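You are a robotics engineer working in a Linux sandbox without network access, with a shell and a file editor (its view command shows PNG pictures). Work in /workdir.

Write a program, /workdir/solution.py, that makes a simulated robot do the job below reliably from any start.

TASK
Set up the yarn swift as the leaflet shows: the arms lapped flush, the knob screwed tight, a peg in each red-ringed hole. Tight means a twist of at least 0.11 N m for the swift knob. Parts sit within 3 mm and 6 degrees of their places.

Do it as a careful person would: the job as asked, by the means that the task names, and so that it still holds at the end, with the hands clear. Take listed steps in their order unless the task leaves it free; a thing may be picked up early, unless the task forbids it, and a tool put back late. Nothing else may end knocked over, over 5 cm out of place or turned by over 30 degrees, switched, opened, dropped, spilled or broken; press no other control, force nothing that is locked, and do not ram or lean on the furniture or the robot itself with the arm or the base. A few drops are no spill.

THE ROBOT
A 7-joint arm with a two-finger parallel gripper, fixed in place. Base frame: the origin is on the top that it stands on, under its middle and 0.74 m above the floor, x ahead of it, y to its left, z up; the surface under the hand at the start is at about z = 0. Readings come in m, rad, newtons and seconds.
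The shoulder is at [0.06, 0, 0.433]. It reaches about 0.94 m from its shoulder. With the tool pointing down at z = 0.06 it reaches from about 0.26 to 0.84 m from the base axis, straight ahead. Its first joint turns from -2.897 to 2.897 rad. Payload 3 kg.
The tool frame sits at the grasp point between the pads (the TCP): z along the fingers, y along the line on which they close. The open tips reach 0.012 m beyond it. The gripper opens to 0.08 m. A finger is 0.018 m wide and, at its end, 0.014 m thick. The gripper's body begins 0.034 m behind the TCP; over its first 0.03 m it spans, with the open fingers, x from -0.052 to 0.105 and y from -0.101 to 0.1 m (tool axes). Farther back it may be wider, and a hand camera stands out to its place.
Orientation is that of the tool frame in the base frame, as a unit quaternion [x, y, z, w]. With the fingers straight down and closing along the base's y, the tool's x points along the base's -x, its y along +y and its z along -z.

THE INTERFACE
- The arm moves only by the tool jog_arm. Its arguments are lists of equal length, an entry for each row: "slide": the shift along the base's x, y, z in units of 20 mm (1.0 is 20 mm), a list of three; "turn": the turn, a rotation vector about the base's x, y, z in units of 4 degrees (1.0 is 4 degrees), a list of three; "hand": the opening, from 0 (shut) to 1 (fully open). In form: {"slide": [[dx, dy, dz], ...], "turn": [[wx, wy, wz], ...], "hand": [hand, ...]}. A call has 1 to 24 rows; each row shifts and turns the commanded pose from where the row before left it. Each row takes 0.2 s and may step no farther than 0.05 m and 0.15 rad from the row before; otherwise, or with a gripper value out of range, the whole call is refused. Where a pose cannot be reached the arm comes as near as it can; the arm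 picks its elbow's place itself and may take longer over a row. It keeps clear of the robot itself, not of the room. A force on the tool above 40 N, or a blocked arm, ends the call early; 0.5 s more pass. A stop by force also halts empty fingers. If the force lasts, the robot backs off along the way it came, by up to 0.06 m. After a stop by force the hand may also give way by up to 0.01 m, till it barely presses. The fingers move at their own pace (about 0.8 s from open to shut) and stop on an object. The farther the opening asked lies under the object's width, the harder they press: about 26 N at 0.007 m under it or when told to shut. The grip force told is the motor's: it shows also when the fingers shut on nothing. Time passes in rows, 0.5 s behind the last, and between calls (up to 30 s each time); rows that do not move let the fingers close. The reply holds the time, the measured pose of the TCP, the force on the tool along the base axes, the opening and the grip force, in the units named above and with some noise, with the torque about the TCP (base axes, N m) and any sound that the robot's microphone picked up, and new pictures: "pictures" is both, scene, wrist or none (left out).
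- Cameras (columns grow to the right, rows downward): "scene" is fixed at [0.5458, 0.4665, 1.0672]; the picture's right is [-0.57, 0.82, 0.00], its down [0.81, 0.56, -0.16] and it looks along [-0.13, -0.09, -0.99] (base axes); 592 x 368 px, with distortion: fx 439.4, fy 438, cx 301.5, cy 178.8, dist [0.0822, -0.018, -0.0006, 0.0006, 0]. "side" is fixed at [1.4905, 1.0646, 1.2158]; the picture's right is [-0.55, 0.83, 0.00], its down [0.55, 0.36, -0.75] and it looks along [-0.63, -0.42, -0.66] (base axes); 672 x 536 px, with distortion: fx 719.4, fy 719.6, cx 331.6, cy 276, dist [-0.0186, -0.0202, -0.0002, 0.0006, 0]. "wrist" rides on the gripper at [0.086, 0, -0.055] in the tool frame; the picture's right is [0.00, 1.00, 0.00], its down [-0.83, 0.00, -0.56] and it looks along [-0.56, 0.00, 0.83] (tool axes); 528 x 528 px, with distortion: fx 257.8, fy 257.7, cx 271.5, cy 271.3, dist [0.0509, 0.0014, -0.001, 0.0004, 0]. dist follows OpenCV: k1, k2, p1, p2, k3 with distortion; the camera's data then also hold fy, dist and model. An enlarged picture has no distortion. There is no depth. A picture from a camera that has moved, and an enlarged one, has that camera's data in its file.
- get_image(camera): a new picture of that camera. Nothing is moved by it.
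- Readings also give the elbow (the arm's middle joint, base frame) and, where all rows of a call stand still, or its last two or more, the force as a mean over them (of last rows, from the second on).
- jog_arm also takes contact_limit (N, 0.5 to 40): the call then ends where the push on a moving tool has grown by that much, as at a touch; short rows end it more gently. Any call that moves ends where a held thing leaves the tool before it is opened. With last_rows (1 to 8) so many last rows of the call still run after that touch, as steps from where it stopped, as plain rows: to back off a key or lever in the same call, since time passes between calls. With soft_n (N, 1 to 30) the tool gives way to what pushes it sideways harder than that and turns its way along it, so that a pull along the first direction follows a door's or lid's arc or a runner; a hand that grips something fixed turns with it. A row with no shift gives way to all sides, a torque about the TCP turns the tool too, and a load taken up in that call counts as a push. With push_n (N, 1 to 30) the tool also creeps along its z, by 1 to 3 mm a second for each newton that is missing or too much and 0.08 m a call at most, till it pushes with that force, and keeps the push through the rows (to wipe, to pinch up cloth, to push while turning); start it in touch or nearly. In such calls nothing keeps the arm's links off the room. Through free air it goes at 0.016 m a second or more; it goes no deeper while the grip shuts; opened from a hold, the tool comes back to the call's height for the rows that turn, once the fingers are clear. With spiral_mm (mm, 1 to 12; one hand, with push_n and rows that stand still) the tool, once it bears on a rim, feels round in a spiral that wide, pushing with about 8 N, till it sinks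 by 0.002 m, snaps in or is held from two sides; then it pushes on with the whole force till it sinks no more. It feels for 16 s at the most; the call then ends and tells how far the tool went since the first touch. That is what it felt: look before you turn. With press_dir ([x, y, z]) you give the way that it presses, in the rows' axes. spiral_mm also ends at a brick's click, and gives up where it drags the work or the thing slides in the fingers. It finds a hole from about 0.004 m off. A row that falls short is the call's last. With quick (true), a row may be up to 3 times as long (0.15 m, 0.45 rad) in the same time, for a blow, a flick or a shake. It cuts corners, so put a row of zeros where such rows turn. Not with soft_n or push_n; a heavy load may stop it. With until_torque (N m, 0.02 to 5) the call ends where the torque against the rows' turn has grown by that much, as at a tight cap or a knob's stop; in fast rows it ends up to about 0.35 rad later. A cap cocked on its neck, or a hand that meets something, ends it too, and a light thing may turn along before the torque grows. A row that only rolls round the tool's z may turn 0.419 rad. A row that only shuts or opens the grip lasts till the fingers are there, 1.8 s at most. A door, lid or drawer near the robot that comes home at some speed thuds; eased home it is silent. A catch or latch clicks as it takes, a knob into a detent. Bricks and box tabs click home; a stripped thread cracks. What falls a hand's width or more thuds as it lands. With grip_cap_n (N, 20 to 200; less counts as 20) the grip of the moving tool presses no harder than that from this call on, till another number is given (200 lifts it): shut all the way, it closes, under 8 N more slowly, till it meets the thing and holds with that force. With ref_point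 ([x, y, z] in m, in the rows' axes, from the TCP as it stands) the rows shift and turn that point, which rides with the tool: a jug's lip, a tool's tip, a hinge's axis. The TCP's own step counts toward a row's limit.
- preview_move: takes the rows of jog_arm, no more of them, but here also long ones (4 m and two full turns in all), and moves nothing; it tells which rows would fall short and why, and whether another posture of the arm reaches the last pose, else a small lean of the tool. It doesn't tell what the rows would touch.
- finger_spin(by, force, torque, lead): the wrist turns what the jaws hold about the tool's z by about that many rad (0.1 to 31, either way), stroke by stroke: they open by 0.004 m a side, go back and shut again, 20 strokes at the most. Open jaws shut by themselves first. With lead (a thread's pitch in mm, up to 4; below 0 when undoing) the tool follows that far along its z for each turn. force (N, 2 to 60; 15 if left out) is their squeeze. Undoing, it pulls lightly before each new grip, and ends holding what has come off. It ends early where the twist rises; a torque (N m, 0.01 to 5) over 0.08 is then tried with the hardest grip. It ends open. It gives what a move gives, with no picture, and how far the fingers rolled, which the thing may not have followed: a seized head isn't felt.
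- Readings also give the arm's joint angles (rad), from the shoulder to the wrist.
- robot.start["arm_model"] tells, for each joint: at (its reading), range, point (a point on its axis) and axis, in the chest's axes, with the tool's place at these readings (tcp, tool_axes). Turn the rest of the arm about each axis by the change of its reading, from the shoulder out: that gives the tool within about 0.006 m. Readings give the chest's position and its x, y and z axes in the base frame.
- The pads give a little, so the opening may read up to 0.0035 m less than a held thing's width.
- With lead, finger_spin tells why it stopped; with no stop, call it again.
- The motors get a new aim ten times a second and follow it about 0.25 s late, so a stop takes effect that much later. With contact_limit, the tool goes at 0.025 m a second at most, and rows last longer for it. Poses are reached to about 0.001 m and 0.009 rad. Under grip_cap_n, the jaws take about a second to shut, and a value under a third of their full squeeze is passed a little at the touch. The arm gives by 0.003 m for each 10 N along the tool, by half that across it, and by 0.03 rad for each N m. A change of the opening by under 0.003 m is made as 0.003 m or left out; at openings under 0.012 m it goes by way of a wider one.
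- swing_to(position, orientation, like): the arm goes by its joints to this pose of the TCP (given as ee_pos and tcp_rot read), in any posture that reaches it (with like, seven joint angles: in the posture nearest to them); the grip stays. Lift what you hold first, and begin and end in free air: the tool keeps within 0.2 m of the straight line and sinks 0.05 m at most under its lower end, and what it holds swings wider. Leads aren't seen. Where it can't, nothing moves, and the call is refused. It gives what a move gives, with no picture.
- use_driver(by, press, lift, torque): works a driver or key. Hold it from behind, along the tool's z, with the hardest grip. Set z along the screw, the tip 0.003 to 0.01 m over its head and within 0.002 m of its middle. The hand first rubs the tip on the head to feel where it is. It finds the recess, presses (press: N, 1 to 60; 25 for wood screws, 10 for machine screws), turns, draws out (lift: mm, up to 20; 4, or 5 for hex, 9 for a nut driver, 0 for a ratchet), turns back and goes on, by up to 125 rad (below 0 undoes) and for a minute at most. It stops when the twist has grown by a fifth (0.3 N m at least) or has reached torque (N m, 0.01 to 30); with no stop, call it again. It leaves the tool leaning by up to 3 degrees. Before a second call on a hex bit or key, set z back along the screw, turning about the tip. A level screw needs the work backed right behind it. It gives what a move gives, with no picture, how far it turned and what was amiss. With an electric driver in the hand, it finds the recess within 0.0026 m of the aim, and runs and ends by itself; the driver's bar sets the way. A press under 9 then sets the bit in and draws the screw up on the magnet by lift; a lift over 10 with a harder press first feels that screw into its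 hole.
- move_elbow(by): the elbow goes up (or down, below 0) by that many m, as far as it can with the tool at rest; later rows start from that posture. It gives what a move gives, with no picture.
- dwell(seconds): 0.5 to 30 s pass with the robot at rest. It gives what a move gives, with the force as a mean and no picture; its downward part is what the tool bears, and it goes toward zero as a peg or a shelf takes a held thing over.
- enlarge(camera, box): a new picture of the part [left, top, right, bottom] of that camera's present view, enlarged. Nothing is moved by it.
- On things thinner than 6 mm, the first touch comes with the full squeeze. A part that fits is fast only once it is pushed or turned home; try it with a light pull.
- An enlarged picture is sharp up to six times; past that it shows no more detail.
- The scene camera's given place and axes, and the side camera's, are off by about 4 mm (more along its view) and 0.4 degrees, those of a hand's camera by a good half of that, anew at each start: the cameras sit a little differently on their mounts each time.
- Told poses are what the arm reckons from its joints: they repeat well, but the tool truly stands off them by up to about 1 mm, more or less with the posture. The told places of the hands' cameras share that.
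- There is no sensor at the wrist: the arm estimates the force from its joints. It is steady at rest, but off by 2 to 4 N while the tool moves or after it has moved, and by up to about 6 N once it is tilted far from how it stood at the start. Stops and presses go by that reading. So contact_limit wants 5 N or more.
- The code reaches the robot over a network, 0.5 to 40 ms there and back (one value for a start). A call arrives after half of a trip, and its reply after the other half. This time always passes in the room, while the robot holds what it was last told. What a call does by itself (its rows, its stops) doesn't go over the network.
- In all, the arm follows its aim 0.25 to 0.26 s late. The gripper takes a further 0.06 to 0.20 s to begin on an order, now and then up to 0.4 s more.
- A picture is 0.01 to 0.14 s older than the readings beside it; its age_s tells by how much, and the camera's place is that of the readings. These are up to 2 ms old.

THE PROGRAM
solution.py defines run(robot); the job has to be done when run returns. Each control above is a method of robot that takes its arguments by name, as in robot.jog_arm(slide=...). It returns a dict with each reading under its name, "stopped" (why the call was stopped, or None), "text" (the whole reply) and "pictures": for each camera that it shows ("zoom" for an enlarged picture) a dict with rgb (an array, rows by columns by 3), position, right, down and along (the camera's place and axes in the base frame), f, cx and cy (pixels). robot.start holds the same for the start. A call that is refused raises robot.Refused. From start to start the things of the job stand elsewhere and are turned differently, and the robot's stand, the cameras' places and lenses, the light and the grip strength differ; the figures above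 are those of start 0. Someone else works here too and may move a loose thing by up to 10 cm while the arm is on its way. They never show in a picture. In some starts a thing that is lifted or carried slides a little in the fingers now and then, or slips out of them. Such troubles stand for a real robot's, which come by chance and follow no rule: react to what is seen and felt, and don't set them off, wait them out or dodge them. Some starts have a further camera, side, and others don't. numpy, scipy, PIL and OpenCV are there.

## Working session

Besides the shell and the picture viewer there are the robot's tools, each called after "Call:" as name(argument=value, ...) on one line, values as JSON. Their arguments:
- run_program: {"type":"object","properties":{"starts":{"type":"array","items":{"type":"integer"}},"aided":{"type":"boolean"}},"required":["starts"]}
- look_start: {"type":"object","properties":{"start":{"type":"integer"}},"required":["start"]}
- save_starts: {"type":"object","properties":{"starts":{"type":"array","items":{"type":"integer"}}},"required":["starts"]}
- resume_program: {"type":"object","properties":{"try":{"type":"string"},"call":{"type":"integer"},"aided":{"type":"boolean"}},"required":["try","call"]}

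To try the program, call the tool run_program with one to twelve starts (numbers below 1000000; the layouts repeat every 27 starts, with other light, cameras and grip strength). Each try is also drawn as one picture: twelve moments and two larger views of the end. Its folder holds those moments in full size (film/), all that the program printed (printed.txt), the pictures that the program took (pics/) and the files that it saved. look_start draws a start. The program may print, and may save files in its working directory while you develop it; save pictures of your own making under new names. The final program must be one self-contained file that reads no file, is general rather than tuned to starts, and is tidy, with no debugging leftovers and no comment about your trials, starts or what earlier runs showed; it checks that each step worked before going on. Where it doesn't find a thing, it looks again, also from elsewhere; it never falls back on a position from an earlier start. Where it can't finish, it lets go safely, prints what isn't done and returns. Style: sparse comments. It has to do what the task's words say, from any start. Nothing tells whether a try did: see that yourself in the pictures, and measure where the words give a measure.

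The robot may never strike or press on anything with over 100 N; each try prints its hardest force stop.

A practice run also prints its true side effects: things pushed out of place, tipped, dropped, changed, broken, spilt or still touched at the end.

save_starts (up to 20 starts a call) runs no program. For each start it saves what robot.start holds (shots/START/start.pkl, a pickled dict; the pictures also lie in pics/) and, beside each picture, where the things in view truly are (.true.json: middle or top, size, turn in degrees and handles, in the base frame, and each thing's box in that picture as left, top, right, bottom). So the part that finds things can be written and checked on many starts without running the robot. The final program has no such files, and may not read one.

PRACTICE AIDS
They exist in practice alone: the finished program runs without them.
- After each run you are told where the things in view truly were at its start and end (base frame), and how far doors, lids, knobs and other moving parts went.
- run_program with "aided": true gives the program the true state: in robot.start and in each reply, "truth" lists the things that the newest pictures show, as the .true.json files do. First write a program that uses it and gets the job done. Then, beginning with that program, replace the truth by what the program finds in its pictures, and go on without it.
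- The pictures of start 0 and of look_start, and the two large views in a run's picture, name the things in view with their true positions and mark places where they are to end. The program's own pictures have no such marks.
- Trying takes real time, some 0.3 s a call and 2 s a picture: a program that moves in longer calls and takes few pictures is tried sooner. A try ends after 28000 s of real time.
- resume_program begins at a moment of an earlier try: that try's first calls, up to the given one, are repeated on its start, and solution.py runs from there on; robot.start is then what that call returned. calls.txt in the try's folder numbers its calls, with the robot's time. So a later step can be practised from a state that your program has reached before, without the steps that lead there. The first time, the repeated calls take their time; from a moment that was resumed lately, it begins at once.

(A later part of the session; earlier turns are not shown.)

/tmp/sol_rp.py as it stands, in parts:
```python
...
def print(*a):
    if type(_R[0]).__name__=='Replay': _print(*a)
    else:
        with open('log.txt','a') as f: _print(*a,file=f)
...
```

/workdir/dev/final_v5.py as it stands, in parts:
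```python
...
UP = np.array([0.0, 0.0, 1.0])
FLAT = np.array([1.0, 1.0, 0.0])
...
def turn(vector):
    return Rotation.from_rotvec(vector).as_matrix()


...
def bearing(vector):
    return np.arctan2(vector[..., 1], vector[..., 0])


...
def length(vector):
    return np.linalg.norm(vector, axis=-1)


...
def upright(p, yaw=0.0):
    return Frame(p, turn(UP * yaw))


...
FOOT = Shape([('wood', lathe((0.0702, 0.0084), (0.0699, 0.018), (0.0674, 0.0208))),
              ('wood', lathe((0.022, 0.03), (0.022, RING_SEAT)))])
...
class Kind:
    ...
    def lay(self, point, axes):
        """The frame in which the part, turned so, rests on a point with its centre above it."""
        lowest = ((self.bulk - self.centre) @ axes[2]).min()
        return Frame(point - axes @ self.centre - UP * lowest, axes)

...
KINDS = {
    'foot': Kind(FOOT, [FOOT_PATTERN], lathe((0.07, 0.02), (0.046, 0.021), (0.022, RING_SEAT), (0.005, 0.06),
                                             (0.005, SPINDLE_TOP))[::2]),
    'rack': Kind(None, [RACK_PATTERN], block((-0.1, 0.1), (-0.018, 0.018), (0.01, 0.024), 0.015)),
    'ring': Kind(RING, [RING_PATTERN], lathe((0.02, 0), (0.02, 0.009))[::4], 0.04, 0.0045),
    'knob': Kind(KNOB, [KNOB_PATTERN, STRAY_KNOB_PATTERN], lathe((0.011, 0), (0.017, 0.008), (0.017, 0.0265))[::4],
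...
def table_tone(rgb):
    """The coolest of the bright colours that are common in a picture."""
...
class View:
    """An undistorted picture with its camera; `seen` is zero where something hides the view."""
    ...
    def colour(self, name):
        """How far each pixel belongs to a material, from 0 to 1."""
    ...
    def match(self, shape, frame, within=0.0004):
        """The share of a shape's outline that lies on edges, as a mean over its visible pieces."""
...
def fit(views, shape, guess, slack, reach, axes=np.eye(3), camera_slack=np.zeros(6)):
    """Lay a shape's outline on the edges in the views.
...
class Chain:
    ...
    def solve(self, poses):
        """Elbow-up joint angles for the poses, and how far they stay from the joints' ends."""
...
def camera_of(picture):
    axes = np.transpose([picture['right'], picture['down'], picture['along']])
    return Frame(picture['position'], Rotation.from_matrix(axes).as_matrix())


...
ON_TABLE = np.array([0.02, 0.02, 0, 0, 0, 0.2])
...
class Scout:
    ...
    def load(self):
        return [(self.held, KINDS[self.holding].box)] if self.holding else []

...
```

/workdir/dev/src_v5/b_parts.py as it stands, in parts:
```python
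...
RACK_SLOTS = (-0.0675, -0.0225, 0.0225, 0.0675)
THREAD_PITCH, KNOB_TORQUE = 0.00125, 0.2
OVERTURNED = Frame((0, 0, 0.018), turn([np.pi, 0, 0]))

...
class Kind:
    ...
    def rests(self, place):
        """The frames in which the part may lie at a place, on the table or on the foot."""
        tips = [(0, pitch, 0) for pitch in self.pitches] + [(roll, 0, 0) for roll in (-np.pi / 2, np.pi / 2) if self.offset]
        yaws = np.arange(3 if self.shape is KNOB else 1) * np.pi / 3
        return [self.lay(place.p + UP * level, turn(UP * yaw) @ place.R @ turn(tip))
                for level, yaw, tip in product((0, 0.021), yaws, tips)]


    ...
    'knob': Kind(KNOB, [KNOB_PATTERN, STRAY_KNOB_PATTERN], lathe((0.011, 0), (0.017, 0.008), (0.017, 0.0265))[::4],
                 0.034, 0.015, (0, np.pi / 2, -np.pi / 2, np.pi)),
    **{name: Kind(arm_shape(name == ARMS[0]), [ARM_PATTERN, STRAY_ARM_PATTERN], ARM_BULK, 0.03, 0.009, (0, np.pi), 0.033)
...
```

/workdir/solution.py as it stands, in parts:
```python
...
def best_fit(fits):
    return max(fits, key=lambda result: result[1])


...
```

View /workdir/view/s242.png

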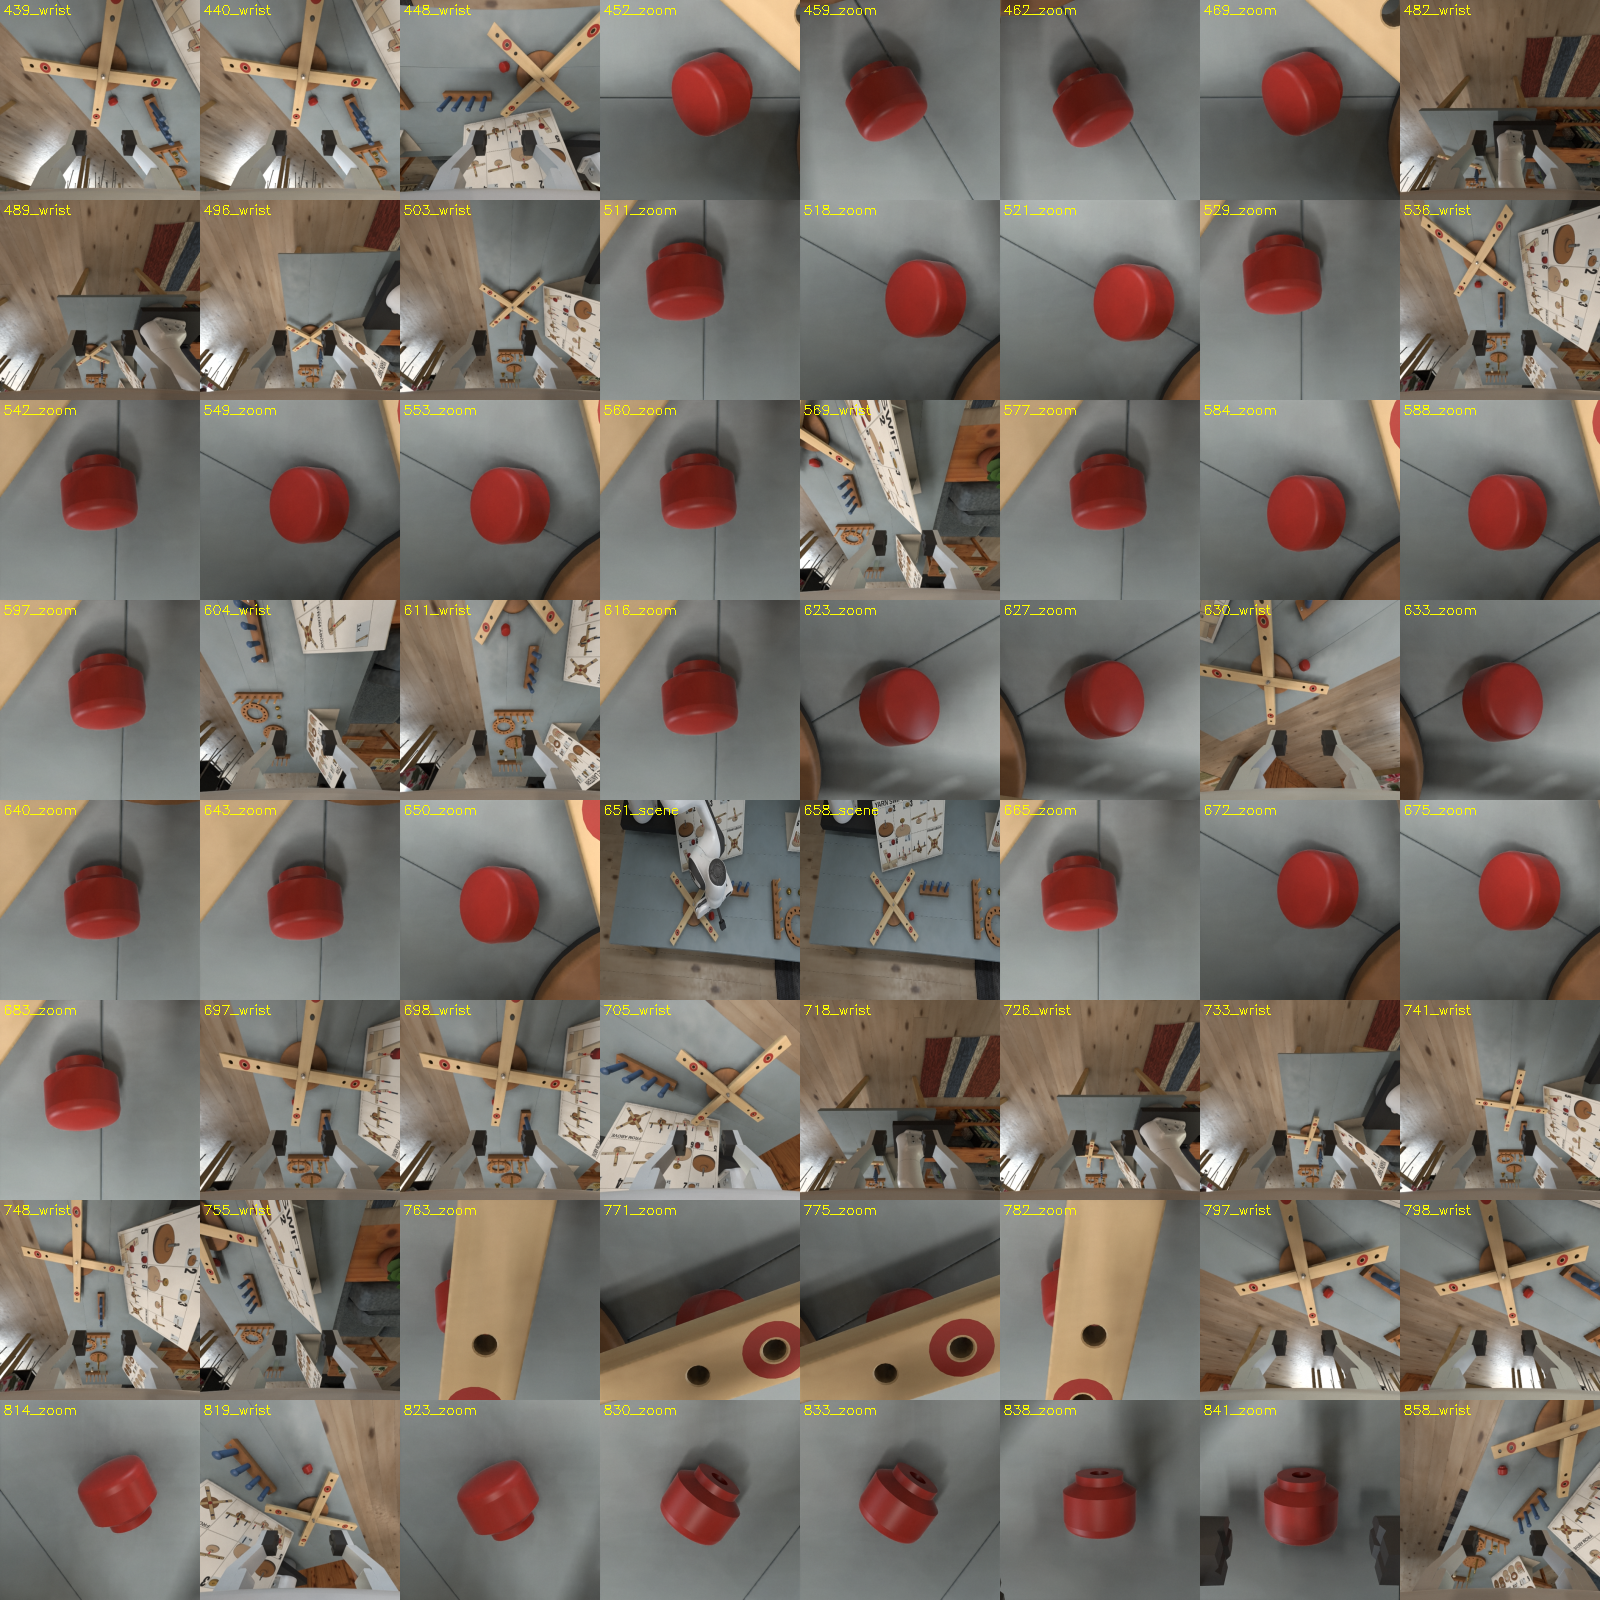

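```bash
cd /workdir/dev; cat src/c_view.py src/e_hand.py; sed -n 1,79p src/a_head.py
```

```text
# ---------------------------------------------------------------- pictures

def chroma(rgb):
    log = np.log(cv2.GaussianBlur(rgb.astype(np.float32), (0, 0), 0.8) + 6)
    return np.dstack([log[..., 0] - log[..., 1], log[..., 1] - log[..., 2], log.mean(2)])


def table_tone(rgb):
    """The coolest of the bright colours that are common in a picture."""
    tones = chroma(rgb).reshape(-1, 3)
    tones = tones[tones[:, 2] > 3.9]
    bins = np.arange(-0.6, 0.6, 0.02)
    count = cv2.GaussianBlur(np.histogram2d(tones[:, 0], tones[:, 1], bins)[0], (0, 0), 1.5)
    middles = bins[:-1] + 0.01
    merit = count * (count > 0.1 * count.max()) * np.exp(-8 * np.add.outer(middles, middles))
    peak = np.unravel_index(np.argmax(merit), count.shape)
    return np.median(tones[length(tones[:, :2] - middles[list(peak)]) < 0.06], axis=0)


def sample(image, pixels):
    pixels = np.clip(pixels, -9, 9999).astype(np.float32)
    return cv2.remap(image, pixels[..., 0], pixels[..., 1], cv2.INTER_LINEAR)


class View:
    """An undistorted picture with its camera; `seen` is zero where something hides the view."""

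    def __init__(self, picture, camera, tone):
        self.camera, self.tone = camera, tone
        self.f = np.array([picture['f'], picture.get('fy', picture['f'])])
        self.c = np.array([picture['cx'], picture['cy']])
        self.rgb = picture['rgb'].astype(np.float32)
        self.seen = np.ones(self.rgb.shape[:2], np.float32)
        if picture.get('dist') is not None:
            lens = np.array([[self.f[0], 0, self.c[0]], [0, self.f[1], self.c[1]], [0, 0, 1]])
            self.rgb, self.seen = (cv2.undistort(image, lens, np.array(picture['dist']))
                                   for image in (self.rgb, self.seen))
        self.whole = cv2.erode(np.float32(self.seen > 0.99), np.ones((5, 5)), borderValue=0)
        self.seen = self.whole.copy()
        self.colours = {}

    def project(self, points, shift=Frame()):
        local = (self.camera @ shift).inverse()(points)
        return local[..., :2] / np.maximum(local[..., 2:], 1e-3) * self.f + self.c

    def depth(self, points):
        return (points - self.camera.p) @ self.camera.R[:, 2]

    def zoom(self, points):
        """Pixels to the metre at these points."""
        return self.f[0] / max(np.median(self.depth(points)), 0.05)

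    def hull(self, points):
        """The corners of the outline of a convex body, in order."""
        points = points[self.depth(points) > 0.012]
        if len(points) < 3:
            return points[:0]
        return points[cv2.convexHull(np.float32(self.project(points)), returnPoints=False)[:, 0]]

    def cover(self, points):
        mask = np.zeros(self.seen.shape, np.float32)
        corners = self.hull(points)
        if len(corners):
            cv2.fillConvexPoly(mask, np.int32(np.round(self.project(corners))), 1.0)
        return mask

    def hide(self, points, rim=4):
        self.seen = self.seen * (1 - cv2.dilate(self.cover(points), np.ones((2 * rim + 1,) * 2)))

    def colour(self, name):
        """How far each pixel belongs to a material, from 0 to 1."""
        if not self.colours:
            red, yellow, bright = cv2.split(np.float32(chroma(self.rgb) - self.tone))
            strength, hue = np.hypot(red, yellow), np.degrees(np.arctan2(yellow, red))
            warm = ramp(strength, 0.12, 0.24) * ramp(hue, 18, 30) * ramp(hue, 95, 80)
            brass = ramp(yellow, 0.25, 0.4) * ramp(hue, 55, 62) * ramp(hue, 110, 100)
            glint = ramp(yellow, 0.08, 0.16) * ramp(self.rgb[..., :2].min(2), 225, 245)
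            self.colours = {
                'table': ramp(strength, 0.16, 0.08) * ramp(bright, -1.3, -1.0),
                'bare': ramp(red, 0.06, 0.03) * ramp(strength, 0.16, 0.1) * ramp(bright, -0.8, -0.5),
                'paper': ramp(red, 0.03, 0.06) * ramp(strength, 0.26, 0.18) * ramp(bright, -0.55, -0.3),
                'ink': cv2.morphologyEx(bright, cv2.MORPH_BLACKHAT, np.ones((5, 5))) > 0.1,
                'wood': warm,
                'dark wood': warm * ramp(red, 0.26, 0.34) * ramp(hue, 58, 52),
                'brass': np.maximum(brass, glint),
                'red': ramp(red - abs(yellow) * 1.5, 0.05, 0.25),
                'reddish': ramp(red - yellow, 0.04, 0.16) * ramp(strength, 0.15, 0.3),
                'blue': ramp(-red - yellow, 0.12, 0.28),
                'bluish': ramp(-red - yellow - 0.15 * np.clip(bright, -1, 0), 0.04, 0.24),
            }
        return self.colours[name]

    def outline(self, shape, frame):
        """Visible points on the outline of a shape: (colour, points in its axes, outward normals)."""
        bodies = [frame(points) for _, points in shape.solids]
        covers = [self.cover(body) for body in bodies] if len(bodies) > 1 else []
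        marks = shape.marks if frame.R[:, 2] @ (self.camera.p - frame.p) > 0 else shape.under
        for k, (colour, points) in enumerate(shape.solids + marks):
            corners = self.hull(frame(points))
            if len(corners) < 2:
                continue
            corners = np.vstack([corners, corners[:1]])
            sides = np.diff(self.project(corners), axis=0)
            run = np.r_[0, np.cumsum(length(sides))]
            spots = np.arange(0.5, run[-1], max(np.clip(run[-1] / 60, 2, 6), run[-1] / 3000))
            side = np.searchsorted(run, spots) - 1
            near = 1 / self.depth(corners)
            share = (spots - run[side]) / (run[side + 1] - run[side])
            share = share * near[side + 1] / (share * near[side + 1] + (1 - share) * near[side])
            points = corners[side] + share[:, None] * (corners[side + 1] - corners[side])
            normals = sides[side, ::-1] * [1, -1] / length(sides[side])[:, None]
            pixels = self.project(points)[None]
            keep = sample(self.seen, pixels)[0] > 0.99
            if k < len(covers):
                others = np.max(covers[:k] + covers[k + 1:], axis=0)
                keep &= sample(others, pixels + 2.5 * normals)[0] < 0.5
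            if keep.any():
                yield colour, frame.inverse()(points[keep]), normals[keep]

    def edges(self, points, normals, colour, reach, shift=Frame()):
        """Along each normal, the edge where the colour ends (any edge, without a colour)."""
        pixels, zoom = self.project(points, shift), self.zoom(points)
        reach, deep = np.clip(reach * zoom, 2, 90), int(max(4, 0.0024 * zoom))
        count = int(2 * reach) + 1
        steps = np.arange(-count - deep - 4, count + deep + 5) / 2
        line = pixels[:, None] + steps[:, None] * normals[:, None]
        across = 1.2 * normals[:, None, ::-1] * [1, -1]
        profile = sum(sample(self.rgb, line + k * across) for k in (-1, 0, 1)) / 3
        jump, slope = (length(np.roll(profile, k, 1) - np.roll(profile, -k, 1))[:, 2:-2] for k in (2, 8))
        steps, line = steps[2:-2], line[:, 2:-2]
        before, after = np.roll(jump, 1, 1), np.roll(jump, -1, 1)
        floor = np.maximum(3 + 2 * np.percentile(jump, 25), 0.25 * maximum_filter1d(jump, 2 * deep + 1))
        score = (jump >= before) * (jump > after) * (jump > floor) * jump / (jump + 20) * ramp(jump / (slope + 1), 0.3, 0.42)
        score *= (sample(self.seen, line) > 0.99) * (abs(steps) <= count / 2) * np.exp(-0.5 * (steps / reach) ** 2)
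        if colour:
            share = cv2.blur(sample(self.colour(colour), line), (5, 1))
            inside = np.roll(maximum_filter1d(share, deep - 1), deep // 2 + 3, 1)
            outside = np.roll(share, -6, 1)
            score *= (inside > 0.3) * (inside - 0.85 * np.minimum(inside, outside))
        best = np.arange(len(pixels)), np.argmax(score, axis=1)
        bend = np.minimum(before[best] - 2 * jump[best] + after[best], -1e-6)
        offset = steps[best[1]] + 0.25 * np.clip((before[best] - after[best]) / bend, -2, 2)
        return pixels + offset[:, None] * normals, score[best] > 0

    def match(self, shape, frame, within=0.0004):
        """The share of a shape's outline that lies on edges, as a mean over its visible pieces."""
        shares = []
        for colour, points, normals in self.outline(shape, frame):
            points = frame(points)
            found, good = self.edges(points, normals, colour, 2.5 * within)
            if len(points) >= 8:
                shares.append(np.mean(good & (length(found - self.project(points)) < max(1, within * self.zoom(points)))))
        return np.mean(shares) if shares else 0.0


def fit(views, shape, guess, slack, reach, axes=np.eye(3), camera_slack=np.zeros(6)):
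    """Lay a shape's outline on the edges in the views.

    slack is how far it may shift and turn along the axes. Returns its frame, the share of the
    outline that lies on edges, and the shift of the camera that explains the views best.
    """
    scale = np.r_[slack, camera_slack]
    free = np.flatnonzero(scale)

    def placed(state):
        d = state * scale
        return (Frame(guess.p + axes @ d[:3], turn(axes @ d[3:6]) @ guess.R),
                Frame(d[6:9], turn(d[9:])))

    def misses(state):
        frame, shift = placed(state)
        return np.concatenate([((view.project(frame(points), shift) - found) * normals).sum(1) / blur
                               for view, points, normals, found, blur in marks])

    state = np.zeros(12)
    for span in np.geomspace(reach, 0.0005, 7):
        frame, shift = placed(state)
        marks, shown = [], 0
        for view in views:
            for colour, points, normals in view.outline(shape, frame):
                found, good = view.edges(frame(points), normals, colour, span, shift)
                blur = np.hypot(0.35, 1e-4 * view.zoom(frame(points)))
                marks.append((view, points[good], normals[good], found[good], blur))
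                shown += len(points)
        if sum(len(mark[1]) for mark in marks) < 12:
            return guess, 0.0, Frame()
        for _ in range(3):
            miss = misses(state)
            slope = np.column_stack([(misses(state + step) - miss) / 1e-3 for step in np.eye(12)[free] * 1e-3])
            weight = min(1, 40 * len(views) / len(miss)) / (1 + (miss / max(1.5, 1.5 * np.median(abs(miss)))) ** 2) ** 2
            state[free] -= np.linalg.solve(slope.T * weight @ slope + np.eye(len(free)),
                                           slope.T @ (weight * miss) + state[free])
    frame, shift = placed(state)
    return frame, np.sum(abs(misses(state)) < 2.5) / shown, shift


def best_fit(fits):
    return max(fits, key=lambda result: result[1])


def ground_plan(view, image, middle, count, cell, z=0.0):
    """The image as seen from straight above, on the level z."""
    axis = np.arange(-count, count + 1) * cell
    points = np.stack(np.meshgrid(axis + middle[0], axis + middle[1], [z], indexing='ij'), -1)[:, :, 0]
    return sample(image * view.seen, view.project(points))


def search(view, pattern, middle, half, cell=0.004):
    """The best places for a pattern within a square, as (score, frame), the best first."""
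    rim = int(max(length(points[:, :2]).max() for _, _, points in pattern.terms) / cell) + 2
    count = int(half / cell)
    size, layers = 2 * count + 1, {}
    best, best_yaw = np.full((size, size), -9.0), np.zeros((size, size))
    for yaw in pattern.yaws:
        terms = []
        for colour, weight, points in pattern.terms:
            total = np.zeros((size, size), np.float32)
            for x, y, z in upright((0, 0, 0), yaw)(points):
                key = colour, round(z, 4)
                if key not in layers:
                    layers[key] = ground_plan(view, 2 * view.colour(colour) - 1, middle, count + rim, cell, z)
                i, j = rim + round(x / cell), rim + round(y / cell)
                total += layers[key][i:i + size, j:j + size]
            terms.append(total * (weight / len(points)) + 1 - abs(weight))
        score = 0.7 * np.min(terms, axis=0) + 0.3 * np.mean(terms, axis=0)
        best_yaw[score > best] = yaw
        best = np.maximum(best, score)
    ranking = best + 0.1 * cv2.blur(best, (3, 3))
    places = []
    for _ in range(4):
        i, j = np.unravel_index(np.argmax(ranking), ranking.shape)
        places.append((best[i, j], upright(middle * FLAT + np.array([i - count, j - count, 0]) * cell, best_yaw[i, j])))
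        cv2.circle(ranking, (int(j), int(i)), int(max(0.04 / cell, rim / 4)), -9.0, -1)
    return places



def camera_of(picture):
    axes = np.transpose([picture['right'], picture['down'], picture['along']])
    return Frame(picture['position'], Rotation.from_matrix(axes).as_matrix())


class Hand:
    """Moves the arm and the gripper, and takes the pictures."""

    def __init__(self, robot):
        self.robot, self.state, self.chain = robot, robot.start, Chain(robot.start)
        self.asked, self.width, self.resting = min(self.opening, 0.08), 0.0, True
        self.lens = robot.start['pictures']['wrist']
        self.tool = Frame(robot.start['ee_pos'], self.chain.tool.R)
        self.mount = self.tool.inverse() @ camera_of(self.lens)
        self.wrist_shift, self.scene_shift, self.tones = Frame(), np.zeros(3), []

    @property
    def opening(self):
        return self.state['opening']

    @property
    def pose(self):
        axes = Rotation.from_quat(self.state['tcp_rot']).as_matrix()
        point = np.array(self.state['ee_pos'])
        rough = azimuth(point) - self.state['joint angles'][6]
        return np.r_[point, rough + wrap(bearing(axes[:, 1]) - np.pi / 2 - rough), np.arcsin(axes[2, 0])]

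    def note(self, reply, touch=False):
        """Take in the readings after a move. Returns whether a touch ended it."""
        self.state, self.resting = reply, False
        if self.width and self.opening < self.width - 0.004:
            self.width = 0.0
            raise Mishap('a part slipped out of the fingers')
        if reply['stopped'] and not touch:
            raise Mishap(f'the arm was stopped: {reply["stopped"]}')
        return bool(reply['stopped'])

    def jog(self, poses, **options):
        """One row to each pose. Returns whether a touch ended the call."""
        points = np.vstack([self.state['ee_pos'], poses[:, :3]])
        axes = Rotation.concatenate([Rotation.from_quat(self.state['tcp_rot']), Rotation.from_matrix(tool_axes(poses))])
        reply = self.robot.jog_arm(slide=(np.diff(points, axis=0) / 0.02).tolist(),
                                   turn=((axes[1:] * axes[:-1].inv()).as_rotvec(degrees=True) / 4).tolist(),
                                   hand=[self.asked / 0.08] * len(poses), **options)
        return self.note(reply, 'contact_limit' in options)

    def swing(self, leg):
        """Cross free air by the joints, in short stretches; this keeps the elbow up."""
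        stops = leg[np.linspace(0, len(leg) - 1, 2 + len(leg) // 7).round().astype(int)[1:]]
        for pose, joints in zip(stops, self.chain.solve(stops)[0]):
            try:
                self.note(self.robot.swing_to(position=pose[:3].tolist(), like=joints.tolist(),
                                              orientation=Rotation.from_matrix(tool_axes(pose)).as_quat().tolist()))
            except self.robot.Refused:
                self.follow([pose])

    def follow(self, *legs, step=0.03, **options):
        """Go along the legs, each a list of poses. Returns whether a touch ended the move."""
        rows = [self.pose]
        for leg in legs:
            leg = np.vstack([rows[-1], leg])
            moves = np.diff(leg, axis=0)
            clock = np.r_[0, np.cumsum(np.maximum(length(moves[:, :3]) / step, length(moves[:, 3:]) / 0.12))]
            ticks = np.linspace(0, clock[-1], int(clock[-1]) + 2)[1:]
            rows += [*np.column_stack([np.interp(ticks, clock, column) for column in leg.T]), leg[-1]]
        rows = np.array(rows[1:] + rows[-1:])
        for first in range(0, len(rows), 24):
            if first and length(self.pose[:3] - rows[first - 1, :3]) > 0.015:
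                raise Mishap('the arm could not follow its way')
            if self.jog(rows[first:first + 24], **options):
                return True
        return False

    def move(self, goal, step=0.03, within=0.002):
        for _ in range(3):
            self.follow([goal], step=step)
            if length((self.pose - goal) * [1, 1, 1, 0.1, 0.1]) < within:
                return
        if length(self.pose[:3] - goal[:3]) > 0.003:
            raise Mishap('a pose is out of reach')

    def feel(self, way, force):
        """Creep along the way. Returns whether something stopped the hand before its end."""
        return self.follow(way, step=0.004, contact_limit=force)

    def rise(self):
        self.follow(shaft(self.pose)[1:], step=0.015)

    def grip(self, opening):
        self.asked, self.width = opening, 0.0
        for _ in range(2):
            self.jog(np.tile(self.pose, (3, 1)))

    def rest(self):
        if not self.resting:
            self.note(self.robot.dwell(seconds=0.5))
            self.resting = True

    def wrist_view(self, picture):
        self.tool = Frame(self.state['ee_pos'], camera_of(picture).R @ self.mount.R.T)
        if len(self.tones) < 6:
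            self.tones.append(table_tone(picture['rgb']))
        view = View(picture, self.tool @ self.mount @ self.wrist_shift, np.median(self.tones, axis=0))
        for body in [PALM] + [block(*box.T) for box in finger_boxes(self.opening)]:
            view.hide(self.tool(body))
        return view

    def look(self):
        self.rest()
        return self.wrist_view(self.robot.get_image(camera='wrist')['pictures']['wrist'])

    def zoom(self, point, radius):
        """An enlarged wrist picture of what lies within the radius of a point."""
        self.rest()
        local = (tool_frame(self.pose) @ self.mount @ self.wrist_shift).inverse()(point)
        size, depth = len(self.lens['rgb']), max(local[2], 0.02)
        half = int(np.clip(self.lens['f'] * radius / depth, 44, size / 2 - 1))
        middle = local[:2] / depth * self.lens['f'] + [self.lens['cx'], self.lens['cy']]
        x, y = np.clip(middle, half, size - half - 1).astype(int).tolist()
        reply = self.robot.enlarge(camera='wrist', box=[x - half, y - half, x + half, y + half])
        return self.wrist_view(reply['pictures']['zoom'])

    def hide_robot(self, view, joints):
        joints = np.array([joints])
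        for start, end, radius in self.chain.limbs(joints):
            view.hide(np.vstack([start + BALL * (radius + 0.015), end + BALL * (radius + 0.015)]))
        tool = Frame(*(part[0] for part in self.chain.forward(joints)[2:]))
        for box in HAND_BOXES + finger_boxes(0.08):
            view.hide(tool(block(*box.T)))
        view.hide(STAND[STAND[:, 2] <= 0.1])

    def overview(self):
        picture = self.robot.get_image(camera='scene')['pictures']['scene']
        view = View(picture, Frame(self.scene_shift) @ camera_of(picture), table_tone(picture['rgb']))
        self.hide_robot(view, self.state['joint angles'])
        return view
"""Sets up the yarn swift: thrust ring, two lapped arms, knob and four pegs on the foot."""
from contextlib import suppress
from copy import copy
from itertools import product

import cv2
import numpy as np
from scipy.ndimage import maximum_filter1d
from scipy.spatial import Delaunay, cKDTree
from scipy.spatial.transform import Rotation

UP = np.array([0.0, 0.0, 1.0])
FLAT = np.array([1.0, 1.0, 0.0])
SHOULDER = np.array([0.06, 0.0, 0.433])


class Trouble(Exception):
    """A step that could not be done."""


class Mishap(Trouble):
    """A knock, a drop or a move that fell short; the step can be tried again."""


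# ---------------------------------------------------------------- geometry

def turn(vector):
    return Rotation.from_rotvec(vector).as_matrix()


def heading(angle):
    return np.array([np.cos(angle), np.sin(angle), 0.0])


def bearing(vector):
    return np.arctan2(vector[..., 1], vector[..., 0])


def wrap(angle, period=2 * np.pi):
    return (angle + period / 2) % period - period / 2


def length(vector):
    return np.linalg.norm(vector, axis=-1)


def ramp(x, zero, one):
    return np.clip((x - zero) / (one - zero), 0, 1)


class Frame:
    """A rigid placement; calling it carries points into the parent's axes."""

    def __init__(self, p=(0, 0, 0), R=np.eye(3)):
        self.p, self.R = np.array(p, float), np.array(R, float)

    def __call__(self, points):
        return np.asarray(points) @ self.R.T + self.p

    def __matmul__(self, other):
        return Frame(self(other.p), self.R @ other.R)

    def inverse(self):
        return Frame(-self.p @ self.R, self.R.T)


def upright(p, yaw=0.0):
    return Frame(p, turn(UP * yaw))


def lathe(*profile, at=0.0):
    angles = np.arange(48) * np.pi / 24
    return np.array([(at + r * np.cos(a), r * np.sin(a), z) for r, z in profile for a in angles])


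def block(xs, ys, zs, pitch=np.inf):
    spans = [np.linspace(a, b, max(2, int(np.ceil(abs(b - a) / pitch)) + 1)) for a, b in (xs, ys, zs)]
    return np.array(list(product(*spans)))
```

```bash
cd /workdir/dev; cat > lean.py <<'E'
import json,sys,cv2,numpy as np,time
G={}; exec(compile(open(sys.argv[1]).read(),'sol','exec'),G); globals().update(G)
np.set_printoptions(precision=4,suppress=True,linewidth=200)
D='/workdir/runs/057_start242/pics/'
def pic(n):
    p=json.load(open(D+n+'.json')); p['rgb']=cv2.imread(D+n+'.png')[:,:,::-1].copy(); return p
tone=np.median([table_tone(pic(f'0{n}_wrist')['rgb']) for n in (18,21,31,35,44,48)],axis=0)
def view(n):
    p=pic(f'{n}_zoom'); return View(p,camera_of(p),tone)
def triang(vs):
    A=np.zeros((3,3)); b=np.zeros(3)
    for v in vs:
        m=v.colour('red')>.5; y,x=np.nonzero(m); d=v.camera.R@np.r_[([x.mean(),y.mean()]-v.c)/v.f,1]; d/=length(d)
        P=np.eye(3)-np.outer(d,d); A+=P; b+=P@v.camera.p
    return np.linalg.solve(A,b)
kind=KINDS['knob']
pairs=[(300,308),(317,325),(375,382),(392,400),(452,459),(462,469),(511,518),(542,549),(577,584),(616,623),(633,640),(665,672),(823,830)]
if __name__=='__main__':
  for a,b in pairs:
    vs=[view(a),view(b)]; c=triang(vs)
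    score=lambda f:np.mean([v.match(kind.shape,f,0.0006) for v in vs])
    R=[]
    for yaw in np.arange(8)*np.pi/4:
        for pitch in (0.6,1.0,1.5):
            g=kind.lay(c*FLAT,turn(UP*yaw)@turn([0,pitch,0]))
            f=fit(vs,kind.shape,g,[.01]*3+[.3]*3,0.008)[0]; f=fit(vs,kind.shape,f,[.01]*3+[.3]*3,0.003)[0]; R.append((score(f),f))
    s,f=max(R,key=lambda r:r[0])
    print(a,b,c,round(s,2),'tilt',round(np.arccos(f.R[2,2]),3),'dir',round(bearing(f.R[:,2]),2),'low',round(f(kind.bulk)[:,2].min(),4))
E
python3 lean.py final_v5.py
```

```text
300 308 [0.4978 0.4503 0.0127] 0.68 tilt 0.665 dir 2.77 low -0.008
317 325 [0.4974 0.4501 0.0124] 0.64 tilt 0.673 dir 2.75 low -0.0079
375 382 [0.4956 0.453  0.0138] 0.62 tilt 0.704 dir 2.74 low -0.0081
392 400 [0.4956 0.4522 0.0123] 0.6 tilt 0.51 dir -2.63 low -0.0075
452 459 [0.4653 0.4674 0.014 ] 0.7 tilt 0.396 dir -2.5 low -0.0038
462 469 [0.4653 0.4676 0.0134] 0.7 tilt 0.8 dir 1.69 low -0.0025
511 518 [0.4654 0.467  0.0129] 0.65 tilt 0.811 dir -0.53 low -0.0051
542 549 [0.4656 0.4671 0.0126] 0.66 tilt 0.51 dir -1.97 low -0.0063
577 584 [0.4667 0.4669 0.0112] 0.72 tilt 0.781 dir -0.36 low -0.0047
616 623 [0.4657 0.4685 0.0127] 0.71 tilt 0.855 dir 1.66 low 0.0016
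633 640 [0.4657 0.4686 0.0124] 0.74 tilt 0.896 dir 1.66 low 0.0031
665 672 [0.4655 0.4673 0.0126] 0.66 tilt 0.519 dir -2.04 low -0.0068
823 830 [0.5103 0.5275 0.0129] 0.63 tilt 1.57 dir 1.46 low -0.0045
```

```bash
cd /workdir/dev; python3 - <<'E'
s=open('lean.py').read()
s=s.replace("def view(n):\n    p=pic(f'{n}_zoom'); return View(p,camera_of(p),tone)",
"""vs=[View(p,camera_of(p),tone) for p in [pic(f'0{n}_wrist') for n in (18,21,31,35,44,48)]]
f,q,shift=fit(vs,FOOT,upright((.44,.355,0)),ON_TABLE,0.025,camera_slack=[0.003]*3+[0.005]*3); print(f.p,q,shift.p)
def view(n):
    p=pic(f'{n}_zoom'); return View(p,camera_of(p)@shift,tone)""")
open('lean.py','w').write(s)
E
python3 lean.py final_v5.py
```

```text
[0.441  0.3546 0.    ] 0.9315589353612167 [-0.0016  0.0003  0.0023]
300 308 [0.4983 0.4506 0.0168] 1.0 tilt 0.848 dir 0.55 low 0.0008
317 325 [0.4981 0.4504 0.0166] 1.0 tilt 0.844 dir 0.56 low 0.0009
375 382 [0.496  0.4533 0.0179] 1.0 tilt 0.85 dir 0.59 low 0.0011
392 400 [0.4964 0.4525 0.0164] 1.0 tilt 0.841 dir 0.59 low 0.0006
452 459 [0.4657 0.4678 0.018 ] 1.0 tilt 0.85 dir 1.68 low 0.0012
462 469 [0.4657 0.4679 0.0175] 1.0 tilt 0.848 dir 1.68 low 0.0008
511 518 [0.4654 0.4677 0.017 ] 1.0 tilt 0.849 dir 1.68 low 0.0008
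542 549 [0.4658 0.4677 0.0166] 1.0 tilt 0.847 dir 1.68 low 0.0008
577 584 [0.467  0.4675 0.0154] 1.0 tilt 0.835 dir 1.67 low 0.0007
616 623 [0.4659 0.468  0.0168] 1.0 tilt 0.848 dir 1.67 low 0.0011
633 640 [0.466  0.4681 0.0165] 1.0 tilt 0.847 dir 1.67 low 0.0008
665 672 [0.4655 0.4679 0.0166] 1.0 tilt 0.842 dir 1.68 low 0.0007
823 830 [0.5103 0.5281 0.017 ] 0.99 tilt 1.566 dir 1.52 low -0.0005
```

```bash
cd /workdir/dev; python3 - <<'E'
s=open('src/b_parts.py').read()
s=s.replace("THREAD_PITCH, KNOB_TORQUE = 0.00125, 0.2\n","THREAD_PITCH, KNOB_TORQUE, KNOB_LEAN = 0.00125, 0.2, 0.85\n")
s=s.replace("0.034, 0.015, (0, np.pi / 2, -np.pi / 2, np.pi)),","0.034, 0.015, (0, np.pi / 2, -np.pi / 2, np.pi, KNOB_LEAN, -KNOB_LEAN)),")
open('src/b_parts.py','w').write(s)
E
python3 build.py; cp ../solution.py /tmp/new.py; diff final_v5.py /tmp/new.py
cat > lean2.py <<'E'
from lean import *
rng=np.random.default_rng(0)
for a,b in pairs:
    views=[view(a),view(b)]; c=triang(views); out=[]
    score=lambda f:np.mean([v.match(kind.shape,f,0.0006) for v in views])
    for _ in range(2):
        t=time.time()
        guesses=kind.rests(upright(c*FLAT+rng.normal(0,.004,3)*FLAT,rng.uniform(0,6)))
        levels = [fit(views, kind.shape, guess, ON_TABLE, 0.015)[0] for guess in guesses]
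        level = max(levels, key=score)
        leaning = max((fit(views, kind.shape, frame, [0.01] * 3 + [0.15] * 3, 0.006)[0] for frame in guesses + levels),key=score)
        f = leaning if score(leaning) > score(level) + 0.1 else level
        loc=[round(best_fit(fit([v], kind.shape, f, ON_TABLE, reach) for reach in (0.004, 0.015))[1],2) for v in views]
        out.append(f'lv{score(level):.2f} ln{score(leaning):.2f} tilt {np.arccos(f.R[2,2]):.2f} dir {bearing(f.R[:,2]):.2f} loc {loc} {time.time()-t:.0f}s')
    print(a,b,' | '.join(out),flush=True)
E
(python3 lean2.py final_v5.py > /tmp/l_old.txt &  python3 lean2.py /tmp/new.py > /tmp/l_new.txt; wait); cat /tmp/l_old.txt /tmp/l_new.txt; cat mkres.py snap.py; tail -25 dbg.py
```

```text
1779 lines
133c133
< THREAD_PITCH, KNOB_TORQUE = 0.00125, 0.2
---
> THREAD_PITCH, KNOB_TORQUE, KNOB_LEAN = 0.00125, 0.2, 0.85
214c214
<                  0.034, 0.015, (0, np.pi / 2, -np.pi / 2, np.pi)),
---
>                  0.034, 0.015, (0, np.pi / 2, -np.pi / 2, np.pi, KNOB_LEAN, -KNOB_LEAN)),
[0.441  0.3546 0.    ] 0.9315589353612167 [-0.0016  0.0003  0.0023]
300 308 lv0.48 ln0.67 tilt 0.24 dir -1.59 loc [np.float64(0.77), np.float64(0.36)] 9s | lv0.49 ln0.68 tilt 0.25 dir -1.65 loc [np.float64(0.77), np.float64(0.4)] 8s
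317 325 lv0.44 ln0.70 tilt 0.50 dir -1.94 loc [np.float64(0.51), np.float64(0.58)] 8s | lv0.55 ln0.71 tilt 0.35 dir -1.70 loc [np.float64(0.49), np.float64(0.74)] 8s
375 382 lv0.52 ln0.68 tilt 0.29 dir -1.72 loc [np.float64(0.78), np.float64(0.38)] 9s | lv0.54 ln0.68 tilt 0.28 dir -1.70 loc [np.float64(0.78), np.float64(0.37)] 9s
392 400 lv0.57 ln0.68 tilt 0.29 dir -1.46 loc [np.float64(0.43), np.float64(0.76)] 8s | lv0.47 ln0.68 tilt 0.28 dir -1.55 loc [np.float64(0.44), np.float64(0.74)] 9s
452 459 lv0.52 ln0.59 tilt 1.57 dir -0.12 loc [np.float64(0.38), np.float64(0.37)] 9s | lv0.51 ln0.59 tilt 1.57 dir -0.11 loc [np.float64(0.35), np.float64(0.37)] 8s
462 469 lv0.53 ln0.58 tilt 1.57 dir -0.12 loc [np.float64(0.35), np.float64(0.36)] 8s | lv0.46 ln0.58 tilt 1.41 dir -0.03 loc [np.float64(0.41), np.float64(0.47)] 8s
511 518 lv0.49 ln0.55 tilt 1.57 dir 1.61 loc [np.float64(0.43), np.float64(0.3)] 9s | lv0.48 ln0.66 tilt 1.30 dir 1.88 loc [np.float64(0.61), np.float64(0.47)] 9s
542 549 lv0.45 ln0.64 tilt 0.88 dir -0.57 loc [np.float64(0.34), np.float64(0.72)] 9s | lv0.44 ln0.66 tilt 0.82 dir -0.58 loc [np.float64(0.24), np.float64(0.8)] 9s
577 584 lv0.45 ln0.66 tilt 0.84 dir -0.57 loc [np.float64(0.23), np.float64(0.83)] 8s | lv0.45 ln0.89 tilt 0.91 dir 1.68 loc [np.float64(0.65), np.float64(0.78)] 8s
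616 623 lv0.49 ln0.60 tilt 0.45 dir -1.41 loc [np.float64(0.4), np.float64(0.42)] 9s | lv0.41 ln0.65 tilt 1.27 dir 1.87 loc [np.float64(0.53), np.float64(0.39)] 9s
633 640 lv0.48 ln0.54 tilt 1.57 dir -3.02 loc [np.float64(0.32), np.float64(0.32)] 8s | lv0.49 ln0.55 tilt 1.57 dir -3.05 loc [np.float64(0.3), np.float64(0.33)] 8s
665 672 lv0.44 ln0.71 tilt 0.34 dir 1.79 loc [np.float64(0.51), np.float64(0.42)] 8s | lv0.48 ln0.60 tilt 1.04 dir -0.48 loc [np.float64(0.37), np.float64(0.43)] 9s
823 830 lv0.98 ln0.99 tilt 1.57 dir 1.51 loc [np.float64(0.9), np.float64(0.98)] 8s | lv0.97 ln0.99 tilt 1.57 dir 1.51 loc [np.float64(0.89), np.float64(0.98)] 8s
[0.441  0.3546 0.    ] 0.9315589353612167 [-0.0016  0.0003  0.0023]
300 308 lv0.79 ln1.00 tilt 0.85 dir 0.55 loc [np.float64(0.99), np.float64(0.99)] 11s | lv0.77 ln1.00 tilt 0.85 dir 0.56 loc [np.float64(0.96), np.float64(1.0)] 12s
317 325 lv0.88 ln1.00 tilt 0.84 dir 0.55 loc [np.float64(1.0), np.float64(0.98)] 12s | lv0.88 ln1.00 tilt 0.84 dir 0.56 loc [np.float64(1.0), np.float64(1.0)] 12s
375 382 lv0.68 ln1.00 tilt 0.85 dir 0.59 loc [np.float64(0.96), np.float64(0.98)] 12s | lv0.76 ln1.00 tilt 0.85 dir 0.60 loc [np.float64(0.95), np.float64(0.99)] 12s
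392 400 lv0.92 ln1.00 tilt 0.85 dir 0.59 loc [np.float64(1.0), np.float64(1.0)] 11s | lv0.96 ln1.00 tilt 0.85 dir 0.58 loc [np.float64(1.0), np.float64(1.0)] 12s
452 459 lv0.77 ln1.00 tilt 0.85 dir 1.68 loc [np.float64(0.98), np.float64(0.94)] 12s | lv0.82 ln1.00 tilt 0.85 dir 1.68 loc [np.float64(0.99), np.float64(0.95)] 12s
462 469 lv1.00 ln0.99 tilt 0.85 dir 1.70 loc [np.float64(0.98), np.float64(1.0)] 12s | lv0.99 ln1.00 tilt 0.85 dir 1.68 loc [np.float64(0.98), np.float64(1.0)] 12s
511 518 lv0.96 ln1.00 tilt 0.85 dir 1.67 loc [np.float64(0.99), np.float64(0.97)] 13s | lv1.00 ln1.00 tilt 0.85 dir 1.68 loc [np.float64(0.99), np.float64(0.97)] 13s
542 549 lv1.00 ln1.00 tilt 0.85 dir 1.67 loc [np.float64(1.0), np.float64(1.0)] 12s | lv1.00 ln1.00 tilt 0.85 dir 1.67 loc [np.float64(1.0), np.float64(1.0)] 12s
577 584 lv0.88 ln1.00 tilt 0.84 dir 1.67 loc [np.float64(1.0), np.float64(0.99)] 12s | lv0.93 ln1.00 tilt 0.85 dir 1.71 loc [np.float64(1.0), np.float64(0.98)] 11s
616 623 lv0.91 ln1.00 tilt 0.85 dir 1.66 loc [np.float64(1.0), np.float64(0.99)] 11s | lv0.94 ln1.00 tilt 0.85 dir 1.68 loc [np.float64(1.0), np.float64(0.99)] 11s
633 640 lv0.95 ln1.00 tilt 0.85 dir 1.65 loc [np.float64(0.97), np.float64(1.0)] 11s | lv0.96 ln1.00 tilt 0.85 dir 1.64 loc [np.float64(0.97), np.float64(0.99)] 12s
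665 672 lv1.00 ln1.00 tilt 0.85 dir 1.68 loc [np.float64(0.99), np.float64(0.98)] 12s | lv1.00 ln1.00 tilt 0.85 dir 1.68 loc [np.float64(0.99), np.float64(0.98)] 12s
823 830 lv0.98 ln0.99 tilt 1.57 dir 1.51 loc [np.float64(0.9), np.float64(0.98)] 11s | lv0.97 ln0.99 tilt 1.57 dir 1.51 loc [np.float64(0.89), np.float64(0.98)] 12s
"""mkres.py RUN N CODE : debug solution that resumes RUN after call N with the job's state, and runs CODE (j = job)"""
import sys,pickle,base64,zlib,build,snap,numpy as np
run,n,code=sys.argv[1],int(sys.argv[2]),sys.argv[3]
j=snap.snap(run,n); S=dict(snap.state(run,n)); S['fix']=j.bench.fixtures; st=dict(S['start']); st['pictures']={'wrist':dict(st['pictures']['wrist'],rgb=[0]*len(st['pictures']['wrist']['rgb']))}; S['start']=st
blob=base64.b64encode(zlib.compress(pickle.dumps(S))).decode()
open('/workdir/solution.py','w').write(build.src+open('dbg.py').read()+f'''
def _run(robot):
    import base64,zlib
    S=_pk.loads(zlib.decompress(base64.b64decode("{blob}"))); now=robot.start; robot.start=S['start']; robot.n={n}; robot.truth=S['truth']
    j=Job(robot); j.at.update({{k:Frame(*f) for k,f in S['at'].items()}}); j.bench.fixtures.update(S['fix']); j.held=S['held'] and Frame(*S['held'])
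    vars(j).update(S['plain']); vars(j.hand).update(S['hand']); j.hand.state,j.hand.wrist_shift=S['state'],Frame(*S['shift']); h=j.hand
    exec({code!r},dict(globals(),j=j,h=h,robot=robot))
''')
"""snap(run, n): Job of the current code, with the state that the run's own code had after call n (at next call)"""
import rp,pickle,os,io,contextlib,numpy as np,build
G=build.load(); globals().update(G)
np.set_printoptions(precision=3,suppress=True,linewidth=190)
def state(run,n):
    p=f'/tmp/snap_{run}_{n}.pkl'; q=f'/workdir/runs/{run}/states.pkl'
    if os.path.exists(q):
        f=open(q,'rb')
        while f.peek(1):
            m,_,S=pickle.load(f)
            if m==n: return dict(S,start=rp.dec(rp.readlog(run)[0][2]))
    if not os.path.exists(p):
        O=rp.load(run); R=rp.Replay(run,O,n); jobs=[]; init=O['Job'].__init__
        def new(s,r): init(s,r); jobs.append(s)
        O['Job'].__init__=new; O['print']=lambda *a:0
        with contextlib.redirect_stdout(io.StringIO()):
            try: O['run'](R)
            except rp.End: pass
        j=jobs[0]; fr=lambda f:f and (f.p,f.R)
        pickle.dump(dict(start=R.start,at={k:fr(f) for k,f in j.at.items()},fix=j.bench.fixtures,held=fr(j.held),plain={k:getattr(j,k) for k in ('holding','built','angle','racked','room','arms_told_apart','hole')},
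          hand={k:getattr(j.hand,k) for k in ('scene_shift','tones','asked','width')},state={k:v for k,v in j.hand.state.items() if k!='pictures'},shift=fr(j.hand.wrist_shift),truth=R.truth),open(p,'wb'))
    return pickle.load(open(p,'rb'))
class Rb:
    def __init__(s,start): s.start=start
def snap(run,n):
    S=state(run,n); j=Job(Rb(S['start'])); j.at.update({k:Frame(*f) for k,f in S['at'].items()}); F=S['fix']; F=F if isinstance(F,dict) else dict(zip(('leaflet','second leaflet','clutter'),[f for f in F if f[0] is not None and not np.allclose(f[0][0],STAND[0]) and not np.allclose(f[0][0],BASE[0])])); j.bench.fixtures.update(F); j.held=S['held'] and Frame(*S['held'])
    vars(j).update(S['plain']); vars(j.hand).update(S['hand']); j.hand.tones=j.hand.tones or [S['hand']['tone']]*6; j.hand.state,j.hand.wrist_shift,j.truth=S['state'],Frame(*S['shift']),S['truth']; return j
def why(j,pose,opening,skip=()):
    b=j.bench; out=[f'spare {b.chain.solve(pose[None])[1][0]:.2f}']; f=tool_frame(pose); boxes=HAND_BOXES+finger_boxes(opening)
    for n,(c,m) in b.obstacles(skip).items():
        l=f.inverse()(c); g=[length(l-np.clip(l,*x)).min()-m for x in boxes]
        if min(g)<.012: out.append(f'{n}:box{np.argmin(g)} {min(g)*1000:.0f}')
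    return ' '.join(out)
        print(_tb.format_exc()[-600:]); _print(repr(e)[:200])
        for c in ('wrist','scene'): _R[0].get_image(camera=c)
        raise
Job.work=_wk
_run=run
def run(robot):
    _R[0]=robot if type(robot).__name__=='Replay' else _Rec(robot); t0=_time.process_time()
    try: _run(_R[0])
    except Exception as e:
        print(_tb.format_exc()[-700:]); _print(repr(e))
        for c in ('wrist','scene'): _R[0].get_image(camera=c)
        print([(t['name'],t['centre'],t['tilt']) for l in _R[0].truth.values() for t in l if 'lantern' not in t['name']])
    print('calls',_R[0].n,'t',_R[0].t,'cpu',round(_time.process_time()-t0))
def _dump(j):
    fr=lambda f:f and (f.p,f.R)
    return dict(start={k:v for k,v in _R[0].start.items() if k!='pictures'},at={k:fr(f) for k,f in j.at.items()},fix=j.bench.fixtures,held=fr(j.held),plain={k:getattr(j,k) for k in ('holding','built','angle','racked','room','arms_told_apart','hole')},
          hand={k:getattr(j.hand,k) for k in ('scene_shift','tones','asked','width')},state={k:v for k,v in j.hand.state.items() if k!='pictures'},shift=fr(j.hand.wrist_shift),truth=_R[0].truth)
def _keep(name):
    old=getattr(Job,name)
    def new(s,*a):
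        if type(_R[0]).__name__!='Replay':
            with open('states.pkl','ab') as f: _pk.dump((_R[0].n,name,_dump(s)),f)
        return old(s,*a)
    setattr(Job,name,new)
for _n in ('persist','pick','insert','put_down','drag','find','overturn'): _keep(_n)
```

Call:
save_starts(starts=[242])

```text
shots/242: start.pkl, pics/000_scene.true.json, pics/000_wrist.true.json, pics/000_side.true.json
```

```bash
cd /workdir/dev; python3 - <<'E'
import glob,os
D='/workdir/runs/057_start242/'
calls=[l.split() for l in open(D+'calls.txt')]
pc=[c for c in calls if c[-1] in('get_image','enlarge')]
fs=sorted((os.path.basename(f) for f in glob.glob(D+'pics/*.png') if not os.path.basename(f).startswith('000')),key=lambda f:int(f.split('_')[0]))
print(len(pc),len(fs))
for c,f in zip(pc,fs):
    if int(f.split('_')[0]) in (208,214,276,292,296,300,368,452,511): print(c,f)
E
grep -n "persist\|screw_on\|> pick" ../runs/058_start242/log.txt | head -20; python3 - <<'E'
import pickle
f=open('/workdir/runs/058_start242/states.pkl','rb')
while f.peek(1):
    m,n,S=pickle.load(f); print(m,n,S['plain']['built'][-1],end=' | ')
E
```

```text
174 174
['178', '254.7', 's', 'enlarge'] 208_zoom.png
['184', '262.5', 's', 'get_image'] 214_wrist.png
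['242', '348.8', 's', 'enlarge'] 276_zoom.png
['256', '399.4', 's', 'enlarge'] 292_zoom.png
['260', '404.8', 's', 'get_image'] 296_wrist.png
['264', '410.3', 's', 'enlarge'] 300_zoom.png
['326', '550.7', 's', 'get_image'] 368_wrist.png
['407', '698.1', 's', 'enlarge'] 452_zoom.png
['464', '783.1', 's', 'enlarge'] 511_zoom.png
18: > pick['ring'] #48 t58.2
33: > pick['lower arm'] #85 t109.9
45: > pick['upper arm'] #125 t180.8
57:> screw_on[] #168 t233.0
58: > pick['knob'] #168 t233.0
70: > pick['peg 1'] #199 t437.7
80: > pick['peg 2'] #232 t485.5
91: > pick['peg 4'] #267 t534.3
101: > pick['peg 3'] #298 t578.4
48 persist foot | 48 pick foot | 63 insert foot | 77 persist ring | 85 persist ring | 85 pick ring | 103 insert ring | 125 persist lower arm | 125 pick lower arm | 142 insert lower arm | 168 persist upper arm | 168 pick upper arm | 183 insert upper arm | 199 persist knob | 199 pick knob | 214 insert knob | 232 persist peg 1 | 232 pick peg 1 | 248 insert peg 1 | 267 persist peg 2 | 267 pick peg 2 | 281 insert peg 2 | 298 persist peg 4 | 298 pick peg 4 | 314 insert peg 4 | 
```

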